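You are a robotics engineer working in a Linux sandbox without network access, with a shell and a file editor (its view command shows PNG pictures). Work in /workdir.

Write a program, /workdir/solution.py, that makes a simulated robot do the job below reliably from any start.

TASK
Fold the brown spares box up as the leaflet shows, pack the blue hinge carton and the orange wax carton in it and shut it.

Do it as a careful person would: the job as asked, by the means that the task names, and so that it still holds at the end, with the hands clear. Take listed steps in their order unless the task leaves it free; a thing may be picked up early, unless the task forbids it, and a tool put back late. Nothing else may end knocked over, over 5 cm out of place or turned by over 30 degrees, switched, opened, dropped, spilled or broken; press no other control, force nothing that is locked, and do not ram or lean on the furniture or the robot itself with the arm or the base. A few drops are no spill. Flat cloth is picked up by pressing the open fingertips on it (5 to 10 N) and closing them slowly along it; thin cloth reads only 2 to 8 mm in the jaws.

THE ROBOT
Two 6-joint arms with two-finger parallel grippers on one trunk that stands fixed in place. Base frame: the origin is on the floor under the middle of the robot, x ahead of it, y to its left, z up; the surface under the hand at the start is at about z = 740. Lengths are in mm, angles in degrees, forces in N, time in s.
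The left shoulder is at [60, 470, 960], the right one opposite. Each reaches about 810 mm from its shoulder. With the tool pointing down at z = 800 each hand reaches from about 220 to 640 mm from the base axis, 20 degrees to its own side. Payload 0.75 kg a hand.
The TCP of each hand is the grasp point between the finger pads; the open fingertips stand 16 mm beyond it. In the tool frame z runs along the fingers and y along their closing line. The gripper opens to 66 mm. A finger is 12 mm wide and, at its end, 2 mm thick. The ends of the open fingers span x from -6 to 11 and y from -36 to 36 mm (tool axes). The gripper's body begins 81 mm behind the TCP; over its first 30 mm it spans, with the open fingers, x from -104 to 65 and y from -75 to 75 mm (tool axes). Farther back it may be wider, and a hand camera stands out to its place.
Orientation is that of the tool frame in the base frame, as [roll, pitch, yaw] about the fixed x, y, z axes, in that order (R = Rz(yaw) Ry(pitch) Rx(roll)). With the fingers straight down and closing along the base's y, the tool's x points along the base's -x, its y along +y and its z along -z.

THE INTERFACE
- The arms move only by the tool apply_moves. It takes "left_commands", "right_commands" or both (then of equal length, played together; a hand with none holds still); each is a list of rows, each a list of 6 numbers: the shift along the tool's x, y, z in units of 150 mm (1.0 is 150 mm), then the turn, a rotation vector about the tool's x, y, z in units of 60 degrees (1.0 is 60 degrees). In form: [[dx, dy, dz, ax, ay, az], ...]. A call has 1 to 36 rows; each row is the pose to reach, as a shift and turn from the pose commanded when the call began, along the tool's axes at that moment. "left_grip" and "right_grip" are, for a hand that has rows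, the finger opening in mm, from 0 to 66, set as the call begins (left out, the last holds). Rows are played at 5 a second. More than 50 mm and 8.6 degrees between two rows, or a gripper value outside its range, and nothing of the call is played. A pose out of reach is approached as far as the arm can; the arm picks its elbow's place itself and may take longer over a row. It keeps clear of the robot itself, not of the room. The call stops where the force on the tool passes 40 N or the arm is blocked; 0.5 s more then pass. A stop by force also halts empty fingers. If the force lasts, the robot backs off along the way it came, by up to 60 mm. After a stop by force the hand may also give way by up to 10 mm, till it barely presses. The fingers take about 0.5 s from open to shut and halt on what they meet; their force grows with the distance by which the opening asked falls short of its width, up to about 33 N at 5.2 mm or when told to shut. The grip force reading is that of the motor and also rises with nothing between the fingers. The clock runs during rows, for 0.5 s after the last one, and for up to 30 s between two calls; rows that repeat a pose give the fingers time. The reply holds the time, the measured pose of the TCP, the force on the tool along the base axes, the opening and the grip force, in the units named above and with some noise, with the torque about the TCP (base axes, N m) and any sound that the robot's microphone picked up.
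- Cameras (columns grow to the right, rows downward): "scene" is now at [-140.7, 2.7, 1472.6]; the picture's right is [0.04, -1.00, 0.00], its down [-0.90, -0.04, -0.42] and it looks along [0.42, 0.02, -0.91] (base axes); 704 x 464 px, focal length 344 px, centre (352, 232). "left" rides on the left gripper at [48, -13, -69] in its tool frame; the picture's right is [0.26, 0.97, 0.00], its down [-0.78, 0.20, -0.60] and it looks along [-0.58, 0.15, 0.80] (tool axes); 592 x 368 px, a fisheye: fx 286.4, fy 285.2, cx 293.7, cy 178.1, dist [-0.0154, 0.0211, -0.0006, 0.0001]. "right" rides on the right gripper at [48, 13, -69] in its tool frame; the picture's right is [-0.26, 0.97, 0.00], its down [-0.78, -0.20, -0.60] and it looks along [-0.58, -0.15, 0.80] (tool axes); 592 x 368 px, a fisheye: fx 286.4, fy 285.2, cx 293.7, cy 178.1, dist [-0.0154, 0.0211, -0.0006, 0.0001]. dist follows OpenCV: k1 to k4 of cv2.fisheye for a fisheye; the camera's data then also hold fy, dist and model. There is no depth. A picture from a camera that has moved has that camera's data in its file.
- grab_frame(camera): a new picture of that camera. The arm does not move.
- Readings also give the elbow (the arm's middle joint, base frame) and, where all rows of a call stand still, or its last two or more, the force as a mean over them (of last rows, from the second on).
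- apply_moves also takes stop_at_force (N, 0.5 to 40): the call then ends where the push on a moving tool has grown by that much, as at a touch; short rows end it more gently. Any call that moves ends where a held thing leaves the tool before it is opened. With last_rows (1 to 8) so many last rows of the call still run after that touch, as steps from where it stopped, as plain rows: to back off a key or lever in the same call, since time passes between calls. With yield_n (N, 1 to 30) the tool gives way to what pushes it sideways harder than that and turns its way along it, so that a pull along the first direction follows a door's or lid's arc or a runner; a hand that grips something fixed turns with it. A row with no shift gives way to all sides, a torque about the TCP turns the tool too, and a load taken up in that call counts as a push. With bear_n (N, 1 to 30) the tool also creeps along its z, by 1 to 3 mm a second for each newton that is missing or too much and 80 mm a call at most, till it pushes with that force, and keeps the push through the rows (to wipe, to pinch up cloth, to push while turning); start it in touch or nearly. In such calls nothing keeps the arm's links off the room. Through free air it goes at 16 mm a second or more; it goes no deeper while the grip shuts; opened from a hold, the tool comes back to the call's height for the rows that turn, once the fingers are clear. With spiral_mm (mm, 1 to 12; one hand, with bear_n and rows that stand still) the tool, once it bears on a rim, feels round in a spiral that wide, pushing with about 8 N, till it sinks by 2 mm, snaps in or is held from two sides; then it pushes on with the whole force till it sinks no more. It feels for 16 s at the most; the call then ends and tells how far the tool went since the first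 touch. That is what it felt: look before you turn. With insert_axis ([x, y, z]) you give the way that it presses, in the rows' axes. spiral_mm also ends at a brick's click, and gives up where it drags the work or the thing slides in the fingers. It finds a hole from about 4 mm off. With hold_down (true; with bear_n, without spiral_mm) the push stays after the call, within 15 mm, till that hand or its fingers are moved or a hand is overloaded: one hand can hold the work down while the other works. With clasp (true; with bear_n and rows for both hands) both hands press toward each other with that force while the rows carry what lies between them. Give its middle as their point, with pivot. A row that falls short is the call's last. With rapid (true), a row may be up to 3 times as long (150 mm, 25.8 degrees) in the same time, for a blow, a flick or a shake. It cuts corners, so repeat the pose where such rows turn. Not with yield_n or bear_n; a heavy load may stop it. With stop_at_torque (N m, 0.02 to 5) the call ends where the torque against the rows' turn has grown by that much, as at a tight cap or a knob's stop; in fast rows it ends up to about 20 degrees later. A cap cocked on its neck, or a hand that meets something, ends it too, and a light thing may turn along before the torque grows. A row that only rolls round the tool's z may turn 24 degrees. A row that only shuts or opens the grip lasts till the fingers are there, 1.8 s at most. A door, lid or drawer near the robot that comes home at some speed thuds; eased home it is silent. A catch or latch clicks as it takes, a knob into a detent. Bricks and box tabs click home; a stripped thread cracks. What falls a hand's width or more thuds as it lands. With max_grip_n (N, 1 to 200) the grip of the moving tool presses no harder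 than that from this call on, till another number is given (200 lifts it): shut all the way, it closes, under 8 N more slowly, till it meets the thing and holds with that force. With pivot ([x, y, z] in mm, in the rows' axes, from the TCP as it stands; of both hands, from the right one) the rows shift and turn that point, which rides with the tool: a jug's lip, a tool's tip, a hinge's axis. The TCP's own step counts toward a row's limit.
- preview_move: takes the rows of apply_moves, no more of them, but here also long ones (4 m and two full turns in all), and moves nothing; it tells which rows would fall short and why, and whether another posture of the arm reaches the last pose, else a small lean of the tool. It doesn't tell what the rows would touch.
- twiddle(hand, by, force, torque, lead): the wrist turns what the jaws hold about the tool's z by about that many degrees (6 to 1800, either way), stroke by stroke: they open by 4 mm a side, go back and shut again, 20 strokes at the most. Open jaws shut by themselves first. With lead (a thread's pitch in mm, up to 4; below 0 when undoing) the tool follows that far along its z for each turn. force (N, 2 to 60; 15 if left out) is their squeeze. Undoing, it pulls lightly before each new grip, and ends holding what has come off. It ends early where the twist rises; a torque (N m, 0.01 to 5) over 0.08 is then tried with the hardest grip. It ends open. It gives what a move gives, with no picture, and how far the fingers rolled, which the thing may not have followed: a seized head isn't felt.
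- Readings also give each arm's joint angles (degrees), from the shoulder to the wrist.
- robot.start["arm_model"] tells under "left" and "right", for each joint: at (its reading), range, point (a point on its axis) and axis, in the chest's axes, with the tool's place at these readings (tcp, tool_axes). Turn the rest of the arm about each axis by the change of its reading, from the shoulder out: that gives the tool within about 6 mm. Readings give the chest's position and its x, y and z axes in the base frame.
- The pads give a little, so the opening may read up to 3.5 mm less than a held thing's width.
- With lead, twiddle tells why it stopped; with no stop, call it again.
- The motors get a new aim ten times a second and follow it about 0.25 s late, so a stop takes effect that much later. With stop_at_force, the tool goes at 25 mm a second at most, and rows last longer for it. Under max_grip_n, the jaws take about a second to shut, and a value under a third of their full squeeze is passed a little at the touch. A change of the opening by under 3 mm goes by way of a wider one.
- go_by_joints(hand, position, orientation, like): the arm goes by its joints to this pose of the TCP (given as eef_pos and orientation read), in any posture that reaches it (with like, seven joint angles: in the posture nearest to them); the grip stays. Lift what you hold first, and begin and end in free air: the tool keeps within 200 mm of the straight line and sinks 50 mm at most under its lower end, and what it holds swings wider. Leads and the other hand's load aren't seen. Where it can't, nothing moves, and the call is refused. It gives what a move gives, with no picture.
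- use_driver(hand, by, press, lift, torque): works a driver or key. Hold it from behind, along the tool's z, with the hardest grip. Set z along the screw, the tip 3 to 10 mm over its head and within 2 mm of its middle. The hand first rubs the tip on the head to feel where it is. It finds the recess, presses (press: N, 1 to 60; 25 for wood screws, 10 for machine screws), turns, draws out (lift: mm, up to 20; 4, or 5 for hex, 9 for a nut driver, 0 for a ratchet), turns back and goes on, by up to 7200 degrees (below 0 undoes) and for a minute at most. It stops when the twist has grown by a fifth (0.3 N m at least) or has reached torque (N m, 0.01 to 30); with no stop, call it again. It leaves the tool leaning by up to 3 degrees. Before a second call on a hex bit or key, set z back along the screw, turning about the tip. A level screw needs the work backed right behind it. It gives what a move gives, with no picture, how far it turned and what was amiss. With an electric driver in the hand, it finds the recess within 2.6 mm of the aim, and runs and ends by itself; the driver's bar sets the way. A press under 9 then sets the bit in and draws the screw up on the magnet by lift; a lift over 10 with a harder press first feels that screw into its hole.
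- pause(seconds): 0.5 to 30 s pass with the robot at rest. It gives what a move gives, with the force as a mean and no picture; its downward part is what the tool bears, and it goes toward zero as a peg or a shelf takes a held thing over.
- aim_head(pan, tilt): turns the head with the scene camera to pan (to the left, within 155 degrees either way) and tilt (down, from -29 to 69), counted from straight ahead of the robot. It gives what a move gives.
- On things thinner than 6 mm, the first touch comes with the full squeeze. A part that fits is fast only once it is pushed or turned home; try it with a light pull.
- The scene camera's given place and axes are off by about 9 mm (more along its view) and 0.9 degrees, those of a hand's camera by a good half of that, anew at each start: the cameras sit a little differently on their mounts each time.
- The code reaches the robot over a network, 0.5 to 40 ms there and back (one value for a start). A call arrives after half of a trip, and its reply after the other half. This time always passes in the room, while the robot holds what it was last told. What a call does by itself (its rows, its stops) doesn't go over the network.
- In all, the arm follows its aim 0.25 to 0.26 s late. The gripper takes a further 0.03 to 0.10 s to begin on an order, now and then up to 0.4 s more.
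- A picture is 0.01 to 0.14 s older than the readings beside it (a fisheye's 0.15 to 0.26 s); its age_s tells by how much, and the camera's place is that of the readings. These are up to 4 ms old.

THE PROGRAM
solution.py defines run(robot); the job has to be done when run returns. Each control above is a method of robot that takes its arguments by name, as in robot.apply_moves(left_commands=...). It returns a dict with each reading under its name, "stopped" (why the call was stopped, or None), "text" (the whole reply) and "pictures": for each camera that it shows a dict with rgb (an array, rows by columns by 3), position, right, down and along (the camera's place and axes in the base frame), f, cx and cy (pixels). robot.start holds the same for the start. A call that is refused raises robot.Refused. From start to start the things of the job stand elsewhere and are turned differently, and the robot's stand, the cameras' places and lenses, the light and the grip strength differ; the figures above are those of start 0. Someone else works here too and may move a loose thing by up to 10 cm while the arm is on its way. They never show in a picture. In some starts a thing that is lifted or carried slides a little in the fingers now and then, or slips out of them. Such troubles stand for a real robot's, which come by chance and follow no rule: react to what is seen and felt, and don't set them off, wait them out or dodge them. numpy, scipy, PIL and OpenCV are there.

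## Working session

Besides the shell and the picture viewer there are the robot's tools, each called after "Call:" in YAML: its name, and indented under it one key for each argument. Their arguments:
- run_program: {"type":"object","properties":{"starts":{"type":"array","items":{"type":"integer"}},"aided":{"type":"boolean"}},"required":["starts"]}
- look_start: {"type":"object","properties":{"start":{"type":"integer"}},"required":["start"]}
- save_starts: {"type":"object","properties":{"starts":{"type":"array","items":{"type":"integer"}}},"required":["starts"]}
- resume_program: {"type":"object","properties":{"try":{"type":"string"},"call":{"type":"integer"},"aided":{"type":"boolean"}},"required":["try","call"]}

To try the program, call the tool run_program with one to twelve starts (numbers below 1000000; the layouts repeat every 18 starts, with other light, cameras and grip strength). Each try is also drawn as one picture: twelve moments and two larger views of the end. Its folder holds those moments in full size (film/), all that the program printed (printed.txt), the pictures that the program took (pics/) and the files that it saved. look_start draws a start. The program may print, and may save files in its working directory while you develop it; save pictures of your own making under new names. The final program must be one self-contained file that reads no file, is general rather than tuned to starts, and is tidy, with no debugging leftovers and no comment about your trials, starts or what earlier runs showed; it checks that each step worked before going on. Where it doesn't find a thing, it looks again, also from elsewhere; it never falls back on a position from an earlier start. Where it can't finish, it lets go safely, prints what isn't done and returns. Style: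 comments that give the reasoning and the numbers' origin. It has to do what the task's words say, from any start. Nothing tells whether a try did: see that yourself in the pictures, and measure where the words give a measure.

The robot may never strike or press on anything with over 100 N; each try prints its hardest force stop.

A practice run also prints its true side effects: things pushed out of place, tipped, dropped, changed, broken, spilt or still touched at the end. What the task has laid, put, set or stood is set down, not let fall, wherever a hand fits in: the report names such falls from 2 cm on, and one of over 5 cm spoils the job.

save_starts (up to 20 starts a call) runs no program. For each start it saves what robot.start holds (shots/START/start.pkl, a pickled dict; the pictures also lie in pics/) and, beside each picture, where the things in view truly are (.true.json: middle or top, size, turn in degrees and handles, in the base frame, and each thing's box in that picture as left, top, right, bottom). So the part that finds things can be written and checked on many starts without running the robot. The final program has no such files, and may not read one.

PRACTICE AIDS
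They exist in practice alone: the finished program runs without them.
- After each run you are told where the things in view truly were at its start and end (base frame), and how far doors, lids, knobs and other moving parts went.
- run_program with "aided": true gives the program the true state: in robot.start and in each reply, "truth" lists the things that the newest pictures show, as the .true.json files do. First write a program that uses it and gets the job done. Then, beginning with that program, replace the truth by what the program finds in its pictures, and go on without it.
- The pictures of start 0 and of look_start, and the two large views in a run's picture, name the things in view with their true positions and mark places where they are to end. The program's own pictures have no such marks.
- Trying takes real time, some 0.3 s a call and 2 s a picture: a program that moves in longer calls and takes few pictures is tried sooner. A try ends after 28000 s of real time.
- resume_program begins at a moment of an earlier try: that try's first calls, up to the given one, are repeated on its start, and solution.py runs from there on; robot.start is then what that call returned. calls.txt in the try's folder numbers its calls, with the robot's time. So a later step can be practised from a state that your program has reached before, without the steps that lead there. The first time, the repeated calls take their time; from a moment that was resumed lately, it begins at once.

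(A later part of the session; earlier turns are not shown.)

```bash
cd /workdir && sed -n 1300,1776p solution.py
```

```text
            place, axes, _ = at(wall, start, 20)
            self.travel(hand, place + (0, 25 * s * (wall == 'back'), 55), axes, 0)
            self.move(hand, to(place))
            for begin, end in ((start, 80), (80, 146)):
                self.move(hand, *[at(wall, angle, force=1.3) for angle in arc(begin, end, 10)])
            self.call('pause', seconds=2)
            self.move(hand, *[at(wall, angle) for angle in arc(146, 65, 25)], to(at(wall, 65)[0] + (0, 20 * s, 50)))
        self.look(hand, unsure=dict.fromkeys(ears.values(), 80), closely=True)
        for ear in ears.values():
            self.require(ear, 62)

    @staticmethod
    def side_posture(hand, dip):
        """Axes for the side walls: the jaws close across the wall, tilted out by 90 - dip."""
        return rot(X, SIDE[hand] * (dip - 90)) @ pointing(0, 83, 180)

    def on_side(self, hand, outer, rolled, force, radius, gap=2):
        """Waypoint behind the inner wall, radius mm from its crease, with the outer wall at one angle and
        the double crease above it rolled by another; the lower crease of the two takes most of that."""
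        top, name = np.interp(rolled, [10, 20, 45, 115], [0, 4, 22, 90]), f'{hand} inner'
        folds = {f'{hand} outer': outer, f'{hand} top': top, name: rolled - top}
        return to(on_panel(folds, name, -6, SIDE[hand] * (178.1 + radius), -gap), self.side_posture(hand, 76),
                  panel_poses(folds)[name][1][:, 2] * force)

    def hook_side(self, hand):
        """Hook the outer finger under the edge of a side wall and stand it up; half of that angle stays."""
        s, at, axes = SIDE[hand], partial(self.on_side, hand), self.side_posture(hand, 76)
        self.travel(hand, vec(-6, 254 * s, 40), axes, OPEN)
        self.move(hand, to(vec(-6, 250 * s, 15)), to(vec(-6, 247 * s, 2.5)), to(vec(-6, 233 * s, 2.5), push=-s * Y))
        # The edge stays 10 mm up the finger. Made to slide under load, it could stick and buckle the wall.
        self.move(hand, *[to(at(angle, 19, 0, 61.6)[0] + 10 * axes[:, 2], push=(0, -3 * s, 1.5))
                          for angle in arc(0, 24)], step=12)
        self.move(hand, *[at(angle, 20, 1.5, 52) for angle in arc(24, 88)])
        self.move(hand, *[at(angle, 15, 0, 52) for angle in arc(88, 36, 15)])
        self.look(hand, unsure={f'{hand} outer': 43, f'{hand} inner': 13})
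        self.require(f'{hand} outer', 25)

    def raise_side(self, hand):
        """Stand a side wall up and break the lower of its two top creases."""
        arm, s, at = self.arms[hand], SIDE[hand], partial(self.on_side, hand)
        outer, top, inner = (f'{hand} {part}' for part in ('outer', 'top', 'inner'))
        self.clamp_front(OTHER[hand], 62, PLACE_FOR_SIDES)
        slope = sum(self.box.get(name, 0) for name in (outer, top, inner))
        if slope < 7:
            self.crank(hand, inner, -8, 178.1, 61.6, pointing(0, 82, 180))
        arm.tip = vec(2, -33 * s, 16)
        if slope < 50:
            self.hook_side(hand)
        else:
            self.travel(hand, vec(-6, 210 * s, 115), self.side_posture(hand, 76), OPEN)
        start, rolled = self.box[outer], self.box.get(top, 0) + self.box[inner]
        self.move(hand, at(start, rolled, 0, 14, 18))
        self.move(hand, *[at(angle, rolled + 6, 2, 14) for angle in arc(start, 89)])
        # Pushed close to the double crease, its lower half gives first, which the tabs need to reach their slots.
        self.move(hand, *[to(at(90, angle, 0, 13 + angle / 22)[0], push=(0, -3.5 * s, -2 * sin(angle)))
                          for angle in arc(rolled + 8, 110)])
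        self.move(hand, at(90, 70, 0, 18), at(70, 60, 0, 18), at(48, 55, 0, 20, 6), to(vec(-6, 160 * s, 115)))
        self.box[top], self.clicks = 35, 0
        self.look(hand, unsure={outer: 48, inner: 14})
        self.require(outer, 40)

    def roll_side(self, hand):
        """Stand a side wall up again and wipe its inner wall down over the ears; the jaws end astride both."""
        arm, s, opening, at = self.arms[hand], SIDE[hand], 28, partial(self.on_side, hand)
        if self.box[f'{hand} top'] + self.box[f'{hand} inner'] < 85:
            # The inner wall still points up, so the back of the inner finger gets behind it.
            arm.tip = vec(2, s * (opening / 2 + 1), 16)
            self.travel(hand, vec(-6, 160 * s, 115), self.side_posture(hand, 76), opening)
            self.move(hand, at(48, 55, 0, 18, 6))
            self.move(hand, *[at(angle, rolled, angle / 30, 17) for angle, rolled in ((65, 70), (80, 85), (90, 105))],
                      step=10)
        else:
            # Rolled before, it lies on the ears, where a finger would jam it; open and tilted, the jaws clear it.
            arm.tip = vec(2, -s * OPEN / 2, 16)
            self.travel(hand, vec(-6, 175 * s, 100), self.side_posture(hand, 64), OPEN)
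            self.move(hand, to(vec(-6, 175 * s, 46)))
            for width in (OPEN, 53, 40, opening):
                arm.tip = vec(2, -s * width / 2, 16)
                self.move(hand, to(vec(-6, 110 * s, 48), push=-3 * s * Y), grip=width, step=8)
        arm.tip = vec(2, -s * opening / 2, 16)
        self.move(hand, *[to(vec(-6, 109.5 * s, height), self.side_posture(hand, dip), (0, -3 * s, -3))
                          for height, dip in ((46, 78), (37, 86), (30, 90), (14, 90))], step=6)

    def lock_side(self, hand):
        """Roll the inner wall over the ears, squeeze the double wall and slide down it till the tabs click."""
        arm, s = self.arms[hand], SIDE[hand]
        outer, top, inner = (f'{hand} {part}' for part in ('outer', 'top', 'inner'))
        self.clamp_front(OTHER[hand], 62, PLACE_FOR_SIDES)
        self.roll_side(hand)
        self.call('pause', seconds=6)               # the lower crease sets, and will draw the tabs down
        arm.tip = TIP
        for _ in range(6):
            # Rising while the jaws shut eases the tabs over the floor. A light grip frees the ears
            # between the walls, so that the inner wall can follow the fingers down.
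            self.move(hand, to(vec(-6, 105 * s, 24)), grip=0, step=3)
            self.move(hand, grip=0, squeeze=4)
            self.move(hand, *[to(vec(-6, 105.5 * s, 10), push=-7 * UP)] * 5, step=3)
            if self.clicks < 2:
                self.move(hand, *[to(push=-5 * UP)] * 4, grip=9.5)
            if self.clicks >= 2:
                break
            self.move(hand, to(vec(-6, 105 * s, 22)))
        self.move(hand, to(vec(-6, 105 * s, 20)), grip=30)
        self.lift(hand, 70)
        self.box.update(dict.fromkeys((outer, top, inner, f'{hand} front ear', f'{hand} back ear'), 90))
        self.stand_by(hand)
        self.look(hand, unsure={outer: 90})
        self.require(outer, 78)
        # The tabs click a millimetre before they are right down. Fingers laid across the rim level it.
        self.box[outer] = 90
        self.press(hand, -6, 98 * s, 9, height=66, dip=20)
        self.call('pause', seconds=3)
        self.stand_by(hand)
        if not self.clicks:
            raise Trouble('the tabs have not clicked home')

    # ------------------------------------------------------------------------- the cartons

    def locate(self, name, views, base=TABLE):
        """The carton's place from the first of these views in which its outline fits, or None."""
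        fits = [find_carton(view, name, self.box, base) for view in views]
        return next((place for good in (0.88, 0.75) for place, fit in fits if fit > good), None)

    def find(self, name):
        """Look for a carton with the scene camera, then with its hand's camera all over that half of the table."""
        hand = CARTONS[name][0]
        place = self.locate(name, self.views('scene'))
        for x, y, dip in ((330, 330, 125), (330, 330, 85), (480, 380, 85), (350, 150, 85), (320, 150, 120)):
            if place:
                break
            self.arms[hand].tip = TIP
            pose = vec(x, y * SIDE[hand], TABLE + 250), pointing(0, dip)
            self.travel(hand, *relative(box_frame(self.box), pose), OPEN)
            place = self.locate(name, self.views(hand, 'scene'))
        if not place:
            raise Trouble(f'the {name} is not to be seen')
        return place

    def carton_grasp(self, hand, carton, lean, roll):
        """A pose that grips a carton across its width: at its middle, or as near to that as can be reached."""
        middle, R = self.carton_pose(carton)
        choices = product((0, 12, -12, 24, -24, 36, -36), (0, 14, -14, 28, -28))
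        for tilt, along in sorted(choices, key=lambda choice: np.hypot(*choice)):
            place = middle + along * R[:, 0] + 5 * UP
            axes = self.upright(hand, place, R[:, 1], lean + tilt) @ rot(UP, roll)
            if self.can_reach(hand, place, axes):
                return place, axes
        raise Trouble('the carton cannot be reached')

    def carton_pose(self, carton, height=0):
        """A carton's frame, at the middle of its underside, in the box frame."""
        middle, R = relative(box_frame(self.box), box_frame(carton))
        return middle + height * UP, R

    def pick(self, name, carton, lean=0, roll=0):
        """Grip a carton and raise it just off its ground; gives its offset in the jaws."""
        hand = CARTONS[name][0]
        arm = self.arms[hand]
        arm.tip = TIP
        for _ in range(4):
            place, axes = self.carton_grasp(hand, carton, lean, roll)
            self.travel(hand, place + 90 * UP, axes, OPEN)
            aimed_at, carton = carton, self.locate(name, self.views(hand)) or self.find(name)
            if np.linalg.norm(place_of(carton)[:2] - place_of(aimed_at)[:2]) < 20:
                break
        place, axes = self.carton_grasp(hand, carton, lean, roll)
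        self.travel(hand, place + 70 * UP, axes)
        self.move(hand, to(place), step=12)
        if self.where(hand, measured=True)[0][2] > place[2] + 8:
            raise Trouble(f'a finger has come down on the {name}')
        self.move(hand, to(), to(), grip=30, squeeze=20)
        arm.load = name, relative(self.carton_pose(carton), self.where(hand, measured=True))
        offset = self.load_offset(hand, 0)
        self.lift(hand, LOW)
        self.check_load(hand)
        if np.linalg.norm(offset) > 12:             # the box leaves it 15 mm at either end
            raise Trouble(f'the {name} is gripped off its middle')
        return offset

    def check_load(self, hand):
        arm = self.arms[hand]
        name = arm.load[0]
        if abs(arm.opening - CARTONS[name][1][1]) > 5:
            arm.load = None
            raise Trouble(f'the {name} is not in the jaws')

    def load_offset(self, hand, height):
        """How far off its intended seat the hand's camera sees a carton held at this height, in the tool's axes."""
        name, (p, R) = self.arms[hand].load
        carton = self.locate(name, self.views(hand), TABLE + height)
        if not carton:
            return np.zeros(3)
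        return relative(self.where(hand, measured=True), self.carton_pose(carton, height))[0] + R.T @ p

    def carry(self, hand, place, axes):
        """Take a held carton to a pose along a straight line, with the wrist turning the way it can."""
        arm, start = self.arms[hand], self.where(hand)[0]
        middle = arm.true_pose((arm.aimed + arm.readings_for(self.in_base(hand, place, axes))) / 2)
        self.move(hand, to((start + place) / 2, relative(box_frame(self.box), middle)[1]), to(place, axes))
        self.check_load(hand)

    def set_down(self, hand, place):
        """Lower a held carton, and open the jaws only if it has got down."""
        arm = self.arms[hand]
        self.move(hand, to(place + 8 * UP), to(place))
        if self.where(hand, measured=True)[0][2] > place[2] + 15:
            raise Trouble(f'something is in the way of the {arm.load[0]}')
        arm.load = None
        self.move(hand, grip=min(OPEN, arm.opening + 8))
        self.move(hand, to(place + 30 * UP), to(place + (-25, 0, 100)))

    def put_aside(self, hand):
        """Take the held carton to its parking place, at its present height."""
        arm = self.arms[hand]
        poses = [compose(self.carton_pose({**PARKING[hand], 'yaw': yaw}), arm.load[1]) for yaw in (90, -90)]
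        place, axes = min(poses, key=lambda pose: abs(arm.readings_for(self.in_base(hand, *pose))[5]))
        self.carry(hand, vec(*place[:2], self.where(hand)[0][2]), axes)
        self.set_down(hand, place)

    def draw_out(self, name, carton):
        """Slide a carton away from the chest plate by its top, where the fingertips stick better than the table."""
        hand, size = CARTONS[name][:2]
        base_axes, down = rot(UP, -self.box['yaw']), -10 * UP
        self.arms[hand].tip, outward = vec(-3.3, 0, 16), base_axes[:, 0]
        self.travel(hand, self.carton_pose(carton, 110)[0] + 30 * outward, base_axes @ pointing(0, 125), OPEN)
        top = self.carton_pose(self.locate(name, self.views(hand)) or carton, size[2])[0]
        self.move(hand, to(top + 12 * UP), to(top), to(push=down), to(top + 70 * outward, push=down), to(),
                  grip=24, step=12)
        self.lift(hand, 90)
        self.stand_by(hand)
        return self.find(name)

    def park(self, name, carton):
        """Move a carton to where it is out of the blank's way and lies right for packing."""
        hand = CARTONS[name][0]
        if carton['x'] - 76 * abs(sin(carton['yaw'])) < 194:        # the finger rail would have no room
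            carton = self.draw_out(name, carton)
        offset = place_of(carton) - place_of(PARKING[hand])
        if np.linalg.norm(offset[:2]) < 20 and abs(sin(offset[2])) < sin(20):
            return carton
        self.pick(name, carton)
        self.put_aside(hand)
        return PARKING[hand]

    def park_cartons(self):
        """Park each carton as soon as the blank has left its place free."""
        for name, (hand, *_) in CARTONS.items():
            middle, R = self.carton_pose(PARKING[hand])
            ends = middle + np.outer((-30, 0, 30), R[:, 0])
            if name not in self.parked and max(depth_in(panel, ends).max() for panel in NAMES) < -35:
                self.stand_by(hand)
                self.park(name, self.find(name))
                self.stand_by(hand)
                self.parked.add(name)

    def packed(self, name):
        """Whether the carton lies flat on the box's floor, for only then do two cameras agree on its
        place, and leaves room for flap and wings and for the fingers that bring the other carton."""
        hand, size = CARTONS[name][:2]
        s = SIDE[hand]
        self.travel(hand, vec(-45, 150 * s, 190), pointing(-60 * s, 70, 90 * s), OPEN)
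        places = [self.locate(name, [view], TABLE + CARD) for view in self.views(hand, 'scene')]
        self.stand_by(hand)
        if not all(places):
            return False
        (middle, R), (other_middle, _) = map(self.carton_pose, places)
        reach = np.abs(R) @ size / 2
        return (np.linalg.norm(middle - other_middle) < 12 and -57 < middle[0] - reach[0] < 30
                and abs(middle[1]) + reach[1] < 90 and (hand == 'right' or middle[1] - reach[1] > -2))

    def pack(self, name):
        """Lay a carton lengthwise from front to back in its hand's half of the box."""
        hand = CARTONS[name][0]
        arm, s = self.arms[hand], SIDE[hand]

        def target():
            poses = [compose((vec(2, 34 * s, CARD), rot(UP, yaw)), arm.load[1]) for yaw in (0, 180)]
            return max(poses, key=lambda pose: pose[1][0, 0])

        if self.arms[OTHER[hand]].holding:
            self.stand_by(OTHER[hand])
        carton = self.find(name)
        inside = depth_in('floor', self.carton_pose(carton)[0]) > 0
        # The hand leans toward the robot with its bracket on that side, to stay clear of the open lid.
        offset = self.pick(name, carton if inside else self.park(name, carton), 15, 180)
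        ways = []
        if not inside:
            self.look()
            self.carry(hand, vec(-30, 185 * s, self.where(hand)[0][2]), target()[1])
            self.look()
            if np.linalg.norm(self.load_offset(hand, LOW) - offset) > 9:    # it may hang by the fingertips alone
                raise Trouble(f'the {name} has slid in the jaws')
            ways = [to(self.where(hand)[0] + 75 * UP), to(vec(-20, 34 * s, 94), target()[1]), to(target()[0] + 70 * UP)]
        place, axes = target()
        self.move(hand, *ways, to(place + LOW * UP, axes))
        self.check_load(hand)
        self.set_down(hand, place)
        if not self.packed(name):
            raise Trouble(f'the {name} does not lie well in the box')

    # ------------------------------------------------------------------------- the lid

    def fold_flap(self):
        """Clamp the tuck flap from the side and roll it forward; of 115 degrees about half stay."""
        hand, arm = 'right', self.arms['right']
        self.clamp_front('left', 30, PLACE_FOR_LID)
        self.look(hand, unsure={name: self.box.get(name, 0) for name in ('lid', 'flap')})
        start = self.box['flap']

        def at(angle, v=80):
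            return to(on_panel({**self.box, 'flap': angle}, 'flap', 286, -v),
                      rot(Y, 90 - self.box['back'] - self.box['lid'] - angle) @ pointing(90, 0, 180))

        arm.tip = TIP
        self.travel(hand, *at(start, 170)[:2], 50)
        self.move(hand, at(start))
        self.move(hand, grip=0, squeeze=15)
        self.move(hand, *map(at, arc(start, 115)))
        self.move(hand, *map(at, arc(115, 62)))
        self.move(hand, to(), to(), to(), at(62, 170), grip=30)
        self.stand_by(hand)
        self.look(hand, unsure={'lid': self.box['lid'], 'flap': 58, 'right wing': self.box['right wing']})
        self.require('flap', 40)

    def fold_wing(self, hand):
        """Push a wing round with the back of a finger, then pinch it nearly flat against the lid,
        so that it stays at about 87 degrees and goes in by itself."""
        arm, s, name, opening = self.arms[hand], SIDE[hand], f'{hand} wing', 56
        if not self.arms[OTHER[hand]].holding:
            self.clamp_front(OTHER[hand], 30, PLACE_FOR_LID)
            self.look(hand, unsure={'lid': self.box['lid'], name: self.box.get(name, 0)})

        def at(angle, gap=2, beyond=0):
            # The push also tips back wall and lid forward, until it points along their creases.
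            folds = {'back': np.interp(angle, [0, 15, 40, 90], [self.box['back'], 93, 93, 89]), name: angle,
                     'lid': np.interp(angle, [0, 15, 40, 90], [0, 8, 8, 0]) + self.box['lid']}
            # Halfway round, the finger gives way toward the wing's tapered edge, so there it aims farther in.
            radius = np.interp(angle, [0, 35, 60, 110], [42, 37, 37, 42]) + beyond
            return to(on_panel(folds, name, 185, s * (97.6 + radius), -gap),
                      pointing(-s * np.interp(angle, [0, 90], [100, 90]), 20),
                      panel_poses(folds)[name][1][:, 2] * np.interp(angle, [0, 15, 40, 90], [0, 5, 5, 3.5]))

        arm.tip = vec(2, -s * (opening / 2 + 1), 16)
        self.travel(hand, *at(0, 25, 48)[:2], opening)
        self.move(hand, at(0, 15))
        for begin in (0, 45, 90):
            self.move(hand, *map(at, arc(begin, begin + 45, 5)))
        arm.tip, place = TIP, on_panel({**self.box, 'back': 89}, 'lid', 190, 67 * s, 5)
        self.move(hand, *[to(place)] * 5, grip=12)
        self.move(hand, to(place), to(place - 20 * X), grip=OPEN)       # the 54 mm wing swings free between the jaws
        self.move(hand, to(place + (-20, 120 * s, 25)))
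        self.stand_by(hand)
        self.look(hand, unsure={'back': 89, 'lid': self.box['lid'], name: 87})
        self.require(name, 80)

    def tuck_flap(self):
        """Straddle lid and flap, which bends the flap under, and swing both down till it is behind the front wall.

        To pass that wall the flap needs 103 degrees. It gets about 120 and no more, since its
        spring against the wall is what keeps the lid shut."""
        hand, arm, lid, flap = 'right', self.arms['right'], self.box['lid'], self.box['flap']

        def push(angle, along):
            # Across the lid it meets the crease's moment; along it, it keeps the flap bent under.
            return rot(Y, -angle) @ vec(np.interp(angle - lid, [0, 13], [1, -2]), 0, -along)

        def on_flap(angle, bend, along, gap=0):
            return to(on_panel({**self.box, 'lid': angle, 'flap': bend}, 'flap', 294, -15, -CARD / 2 - gap),
                      rot(Y, min(33 - angle, 5)) @ pointing(90, np.interp(angle, [0, 28], [62, 78])),
                      push(angle, along) * (gap == 0))

        # The creases take more force than the light box needs to slide, so it is pinned by its left wall.
        self.press('left', -35, 106, 12, height=66, dip=25)
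        arm.tip, (place, axes, _) = vec(4, 22, 16), on_flap(lid, flap, 0, 11)
        self.travel(hand, place + (0, -90, 30), axes, 44)
        self.move(hand, to(place))
        self.box['back'] = 91                       # pulled forward, it rests on its ears
        self.move(hand, on_flap(max(lid, 14), flap + 8, 2), on_flap(max(lid, 22), max(flap + 16, 90), 4),
                  on_flap(max(lid, 28), 117, 5), step=4)
        # The board sticks to the fingertips, so the swing starts from where the one on the lid really is.
        arm.tip = vec(4, -22, 16)
        place, axes = self.where(hand, measured=True)
        hinge = on_panel({'back': 91}, 'lid', 129.4, place[1], -CARD / 2)
        start = np.degrees(np.arctan2(hinge[0] - place[0], place[2] - hinge[2]))

        def swung(angle):
            R = rot(Y, start - angle)
            return to(hinge + R @ (place - hinge), R @ axes, push(angle, 5 * cos(angle)))

        # Swung faster than about 2 degrees a row, the lid would take the box along.
        self.move(hand, *map(swung, arc(start, 71, 5)), step=2.5)
        # The hand rights itself on the lid and so lets the flap spring against the wall. The jaws
        # open only once the front finger is above that wall.
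        self.move(hand, to(swung(76)[0], rot(Y, -22) @ pointing(90, 78), -2 * UP), step=3)
        for tilt, opening in ((11, 50), (0, 58)):
            arm.tip = vec(4, -opening / 2, 16)
            self.move(hand, to(swung(76)[0], rot(Y, -tilt) @ pointing(90, 78), -2 * UP), grip=opening, step=3)
        self.stand_by('left')
        self.look('left', unsure={'lid': 76, 'flap': 100})
        self.require('lid', 62)
        self.require('flap', 85)

    def shut_lid(self):
        """Tuck the flap in and press the lid shut with one finger."""
        hand, arm = 'right', self.arms['right']

        def on_lid(angle):
            return on_panel({'back': 90, 'lid': angle}, 'lid', 220, -15, -CARD / 2)

        if self.box['lid'] < 15 and distance(place_of(self.box), PLACE_FOR_LID) > 40:
            self.clamp_front('left', 30, PLACE_FOR_LID)
        for either in SIDE:
            self.stand_by(either)
        self.look(*SIDE, unsure={name: self.box[name] for name in ('lid', 'flap')})
        if self.box['lid'] < 62:                    # only a flap behind the front wall keeps it lower
            self.tuck_flap()
        else:
            arm.tip = vec(4, -29, 16)
            self.travel(hand, on_lid(self.box['lid']) + 50 * UP, pointing(90, 78), 58)
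        self.move(hand, to(on_lid(91), rot(Y, 8) @ pointing(90, 78), -7 * UP), step=3)
        self.call('pause', seconds=20)              # the lid's crease relaxes meanwhile
        self.move(hand, to(on_lid(91) + 10 * UP), to(on_lid(91) + 90 * UP))
        self.stand_by(hand)
        self.box['flap'] = 88
        self.look(*SIDE, unsure={'lid': 90, 'left wing': 90, 'right wing': 90})
        for name, angle in (('lid', 85), ('left wing', 45), ('right wing', 45)):
            self.require(name, angle)

    # ------------------------------------------------------------------------- the whole

    def steps(self):
        """The leaflet's order. Each step comes with the folds that it may leave at any angle if it fails."""
        steps = [('find the blank', self.survey, []),
                 ('move the cartons aside', self.park_cartons, []),
                 ('bring the blank within reach', self.fetch_blank, ['left back ear']),
                 ('start the back wall', partial(self.start_wall, 'back'), ['back', 'right back ear']),
                 ('move the cartons aside', self.park_cartons, []),
                 ('start the front wall', partial(self.start_wall, 'front'), ['front', 'right front ear']),
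                 ('fold up the front wall', self.fold_front, ['front']),
                 ('fold up the back wall', self.fold_back, ['back'])]
        for hand in ('left', 'right'):
            steps += [(f'fold in the {hand} ears', partial(self.fold_ears, hand), [])]
        for hand in ('right', 'left'):
            folds = [f'{hand} outer', f'{hand} inner']
            steps += [(f'raise the {hand} wall', partial(self.raise_side, hand), folds),
                      (f'lock the {hand} wall', partial(self.lock_side, hand), folds)]
        steps += [(f'pack the {name}', partial(self.pack, name), []) for name in CARTONS]
        steps += [('fold the tuck flap', self.fold_flap, ['flap'])]
        for hand in ('right', 'left'):
            steps += [(f'fold the {hand} wing', partial(self.fold_wing, hand), [f'{hand} wing'])]
        return steps + [('shut the lid', self.shut_lid, ['lid', 'flap'])]

    def attempt(self, what, step, folds):
        """Do one step. After trouble the hands back off, and the step starts again from what is seen then."""
        for again in range(5):
            try:
                if again:
                    self.back_off()
                if again and step != self.survey:
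                    self.look(*SIDE, unsure={name: self.box.get(name, 0) for name in folds})
                step()
                return True
            except (Trouble, self.robot.Refused) as trouble:
                print(f'Trying to {what}: {trouble}')
        with suppress(Trouble, self.robot.Refused):
            self.back_off()
            self.stand_by('left')
        return False

def run(robot):
    job = Job(robot)
    steps = job.steps()
    for i, step in enumerate(steps):
        if not job.attempt(*step):
            print('Not done:', '; '.join(what for what, *_ in steps[i:]))
            return
    print('The box is folded up, packed and shut.')
```

```bash
cd /workdir && cmp solution.py runs/112_start83/solution.py && echo "same as the tried version"; python3 -m py_compile solution.py && echo compiles; grep -n -i -E "truth|open\(|pickle|imwrite|imread|np\.(load|save)|debug|TODO|trial|start [0-9]" solution.py; grep -n "print(" solution.py; for d in runs/112_start*; do echo "$d: $(tr '\n' '|' < $d/printed.txt | cut -c1-330)"; done
```

```text
same as the tried version
compiles
1763:                print(f'Trying to {what}: {trouble}')
1774:            print('Not done:', '; '.join(what for what, *_ in steps[i:]))
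1776:    print('The box is folded up, packed and shut.')
runs/112_start83: The box is folded up, packed and shut.|
runs/112_start84: Trying to move the cartons aside: the orange wax carton is not in the jaws|The box is folded up, packed and shut.|
runs/112_start85: Trying to pack the blue hinge carton: stopped in row 6 (left hand): the force on the tool passed its limit at 49 N (the readings are from after the stop); the commanded pose is now the measured one|The box is folded up, packed and shut.|
runs/112_start86: The box is folded up, packed and shut.|
runs/112_start87: Trying to start the front wall: the finger slipped off the right front ear panel|The box is folded up, packed and shut.|
runs/112_start88: Trying to pack the blue hinge carton: stopped in row 9 (left hand): the held thing left the tool; the commanded pose is now the measured one|Trying to pack the orange wax carton: the orange wax carton has slid in the jaws|The box is folded up, packed and shut.|
runs/112_start89: The box is folded up, packed and shut.|
runs/112_start90: The box is folded up, packed and shut.|
runs/112_start91: Trying to pack the blue hinge carton: the blue hinge carton is not in the jaws|The box is folded up, packed and shut.|
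runs/112_start92: The box is folded up, packed and shut.|
runs/112_start96: The box is folded up, packed and shut.|
runs/112_start97: Trying to move the cartons aside: stopped in row 7 (right hand): the held thing left the tool; the commanded pose is now the measured one|The box is folded up, packed and shut.|
```

```bash
cd /workdir && for d in runs/089_* runs/096_* runs/106_*; do if ! grep -q "folded up, packed and shut" $d/printed.txt; then echo "== $d"; cut -c1-200 $d/printed.txt | tail -8; fi; done; python3 - <<'E'
import glob,numpy as np,cv2
rows=[]
for d in sorted(glob.glob('runs/106_*')):
    fs=sorted(glob.glob(d+'/pics/*_scene.png'))
    t=[cv2.resize(cv2.imread(fs[i])[110:280,270:440],(210,210),interpolation=cv2.INTER_CUBIC) for i in (-3,-1)]
    r=np.clip(np.hstack(t)*1.6,0,255).astype(np.uint8); cv2.putText(r,d.split('start')[1],(4,22),0,.8,(255,255,255),2); rows.append(r)
cv2.imwrite('v/packed106.png',np.vstack([np.hstack(rows[i:i+3]) for i in range(0,len(rows),3)]))
E
```

```text
== runs/089_start47
Trying to pack the orange wax carton: stopped in row 6 (right hand): the force on the tool passed its limit at 49 N (the readings are from after the stop); the commanded pose is now the measured one
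Trying to pack the orange wax carton: the carton cannot be reached
Trying to pack the orange wax carton: the carton cannot be reached
Trying to pack the orange wax carton: the carton cannot be reached
Trying to pack the orange wax carton: the carton cannot be reached
Not done: pack the orange wax carton; fold the tuck flap; fold the right wing; fold the left wing; shut the lid
== runs/106_start78
Trying to bring the blank within reach: the box is not to be seen
Trying to bring the blank within reach: the box is not to be seen
Trying to bring the blank within reach: the box is not to be seen
Trying to bring the blank within reach: the box is not to be seen
Trying to bring the blank within reach: the box is not to be seen
Not done: bring the blank within reach; start the back wall; move the cartons aside; start the front wall; fold up the front wall; fold up the back wall; fold in the left ears; fold in the right ears;
```

View /workdir/v/packed106.png

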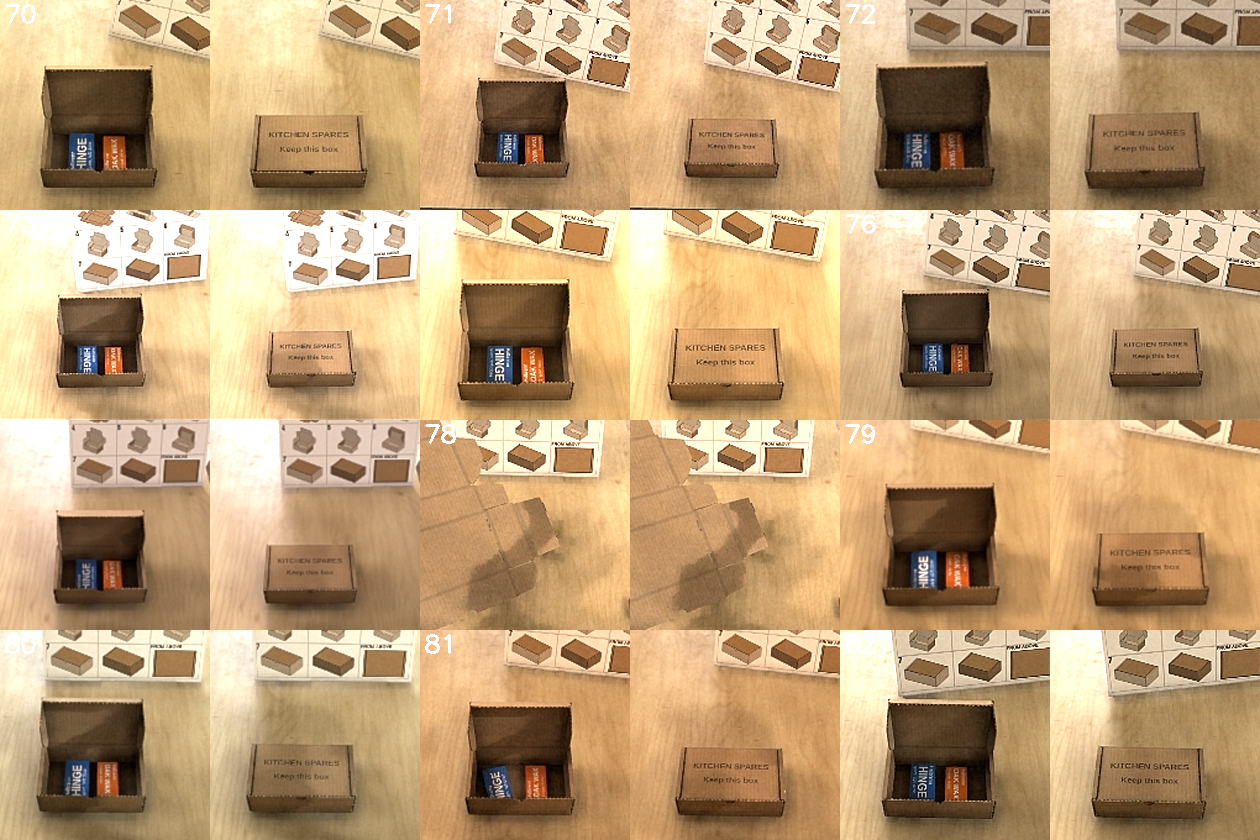

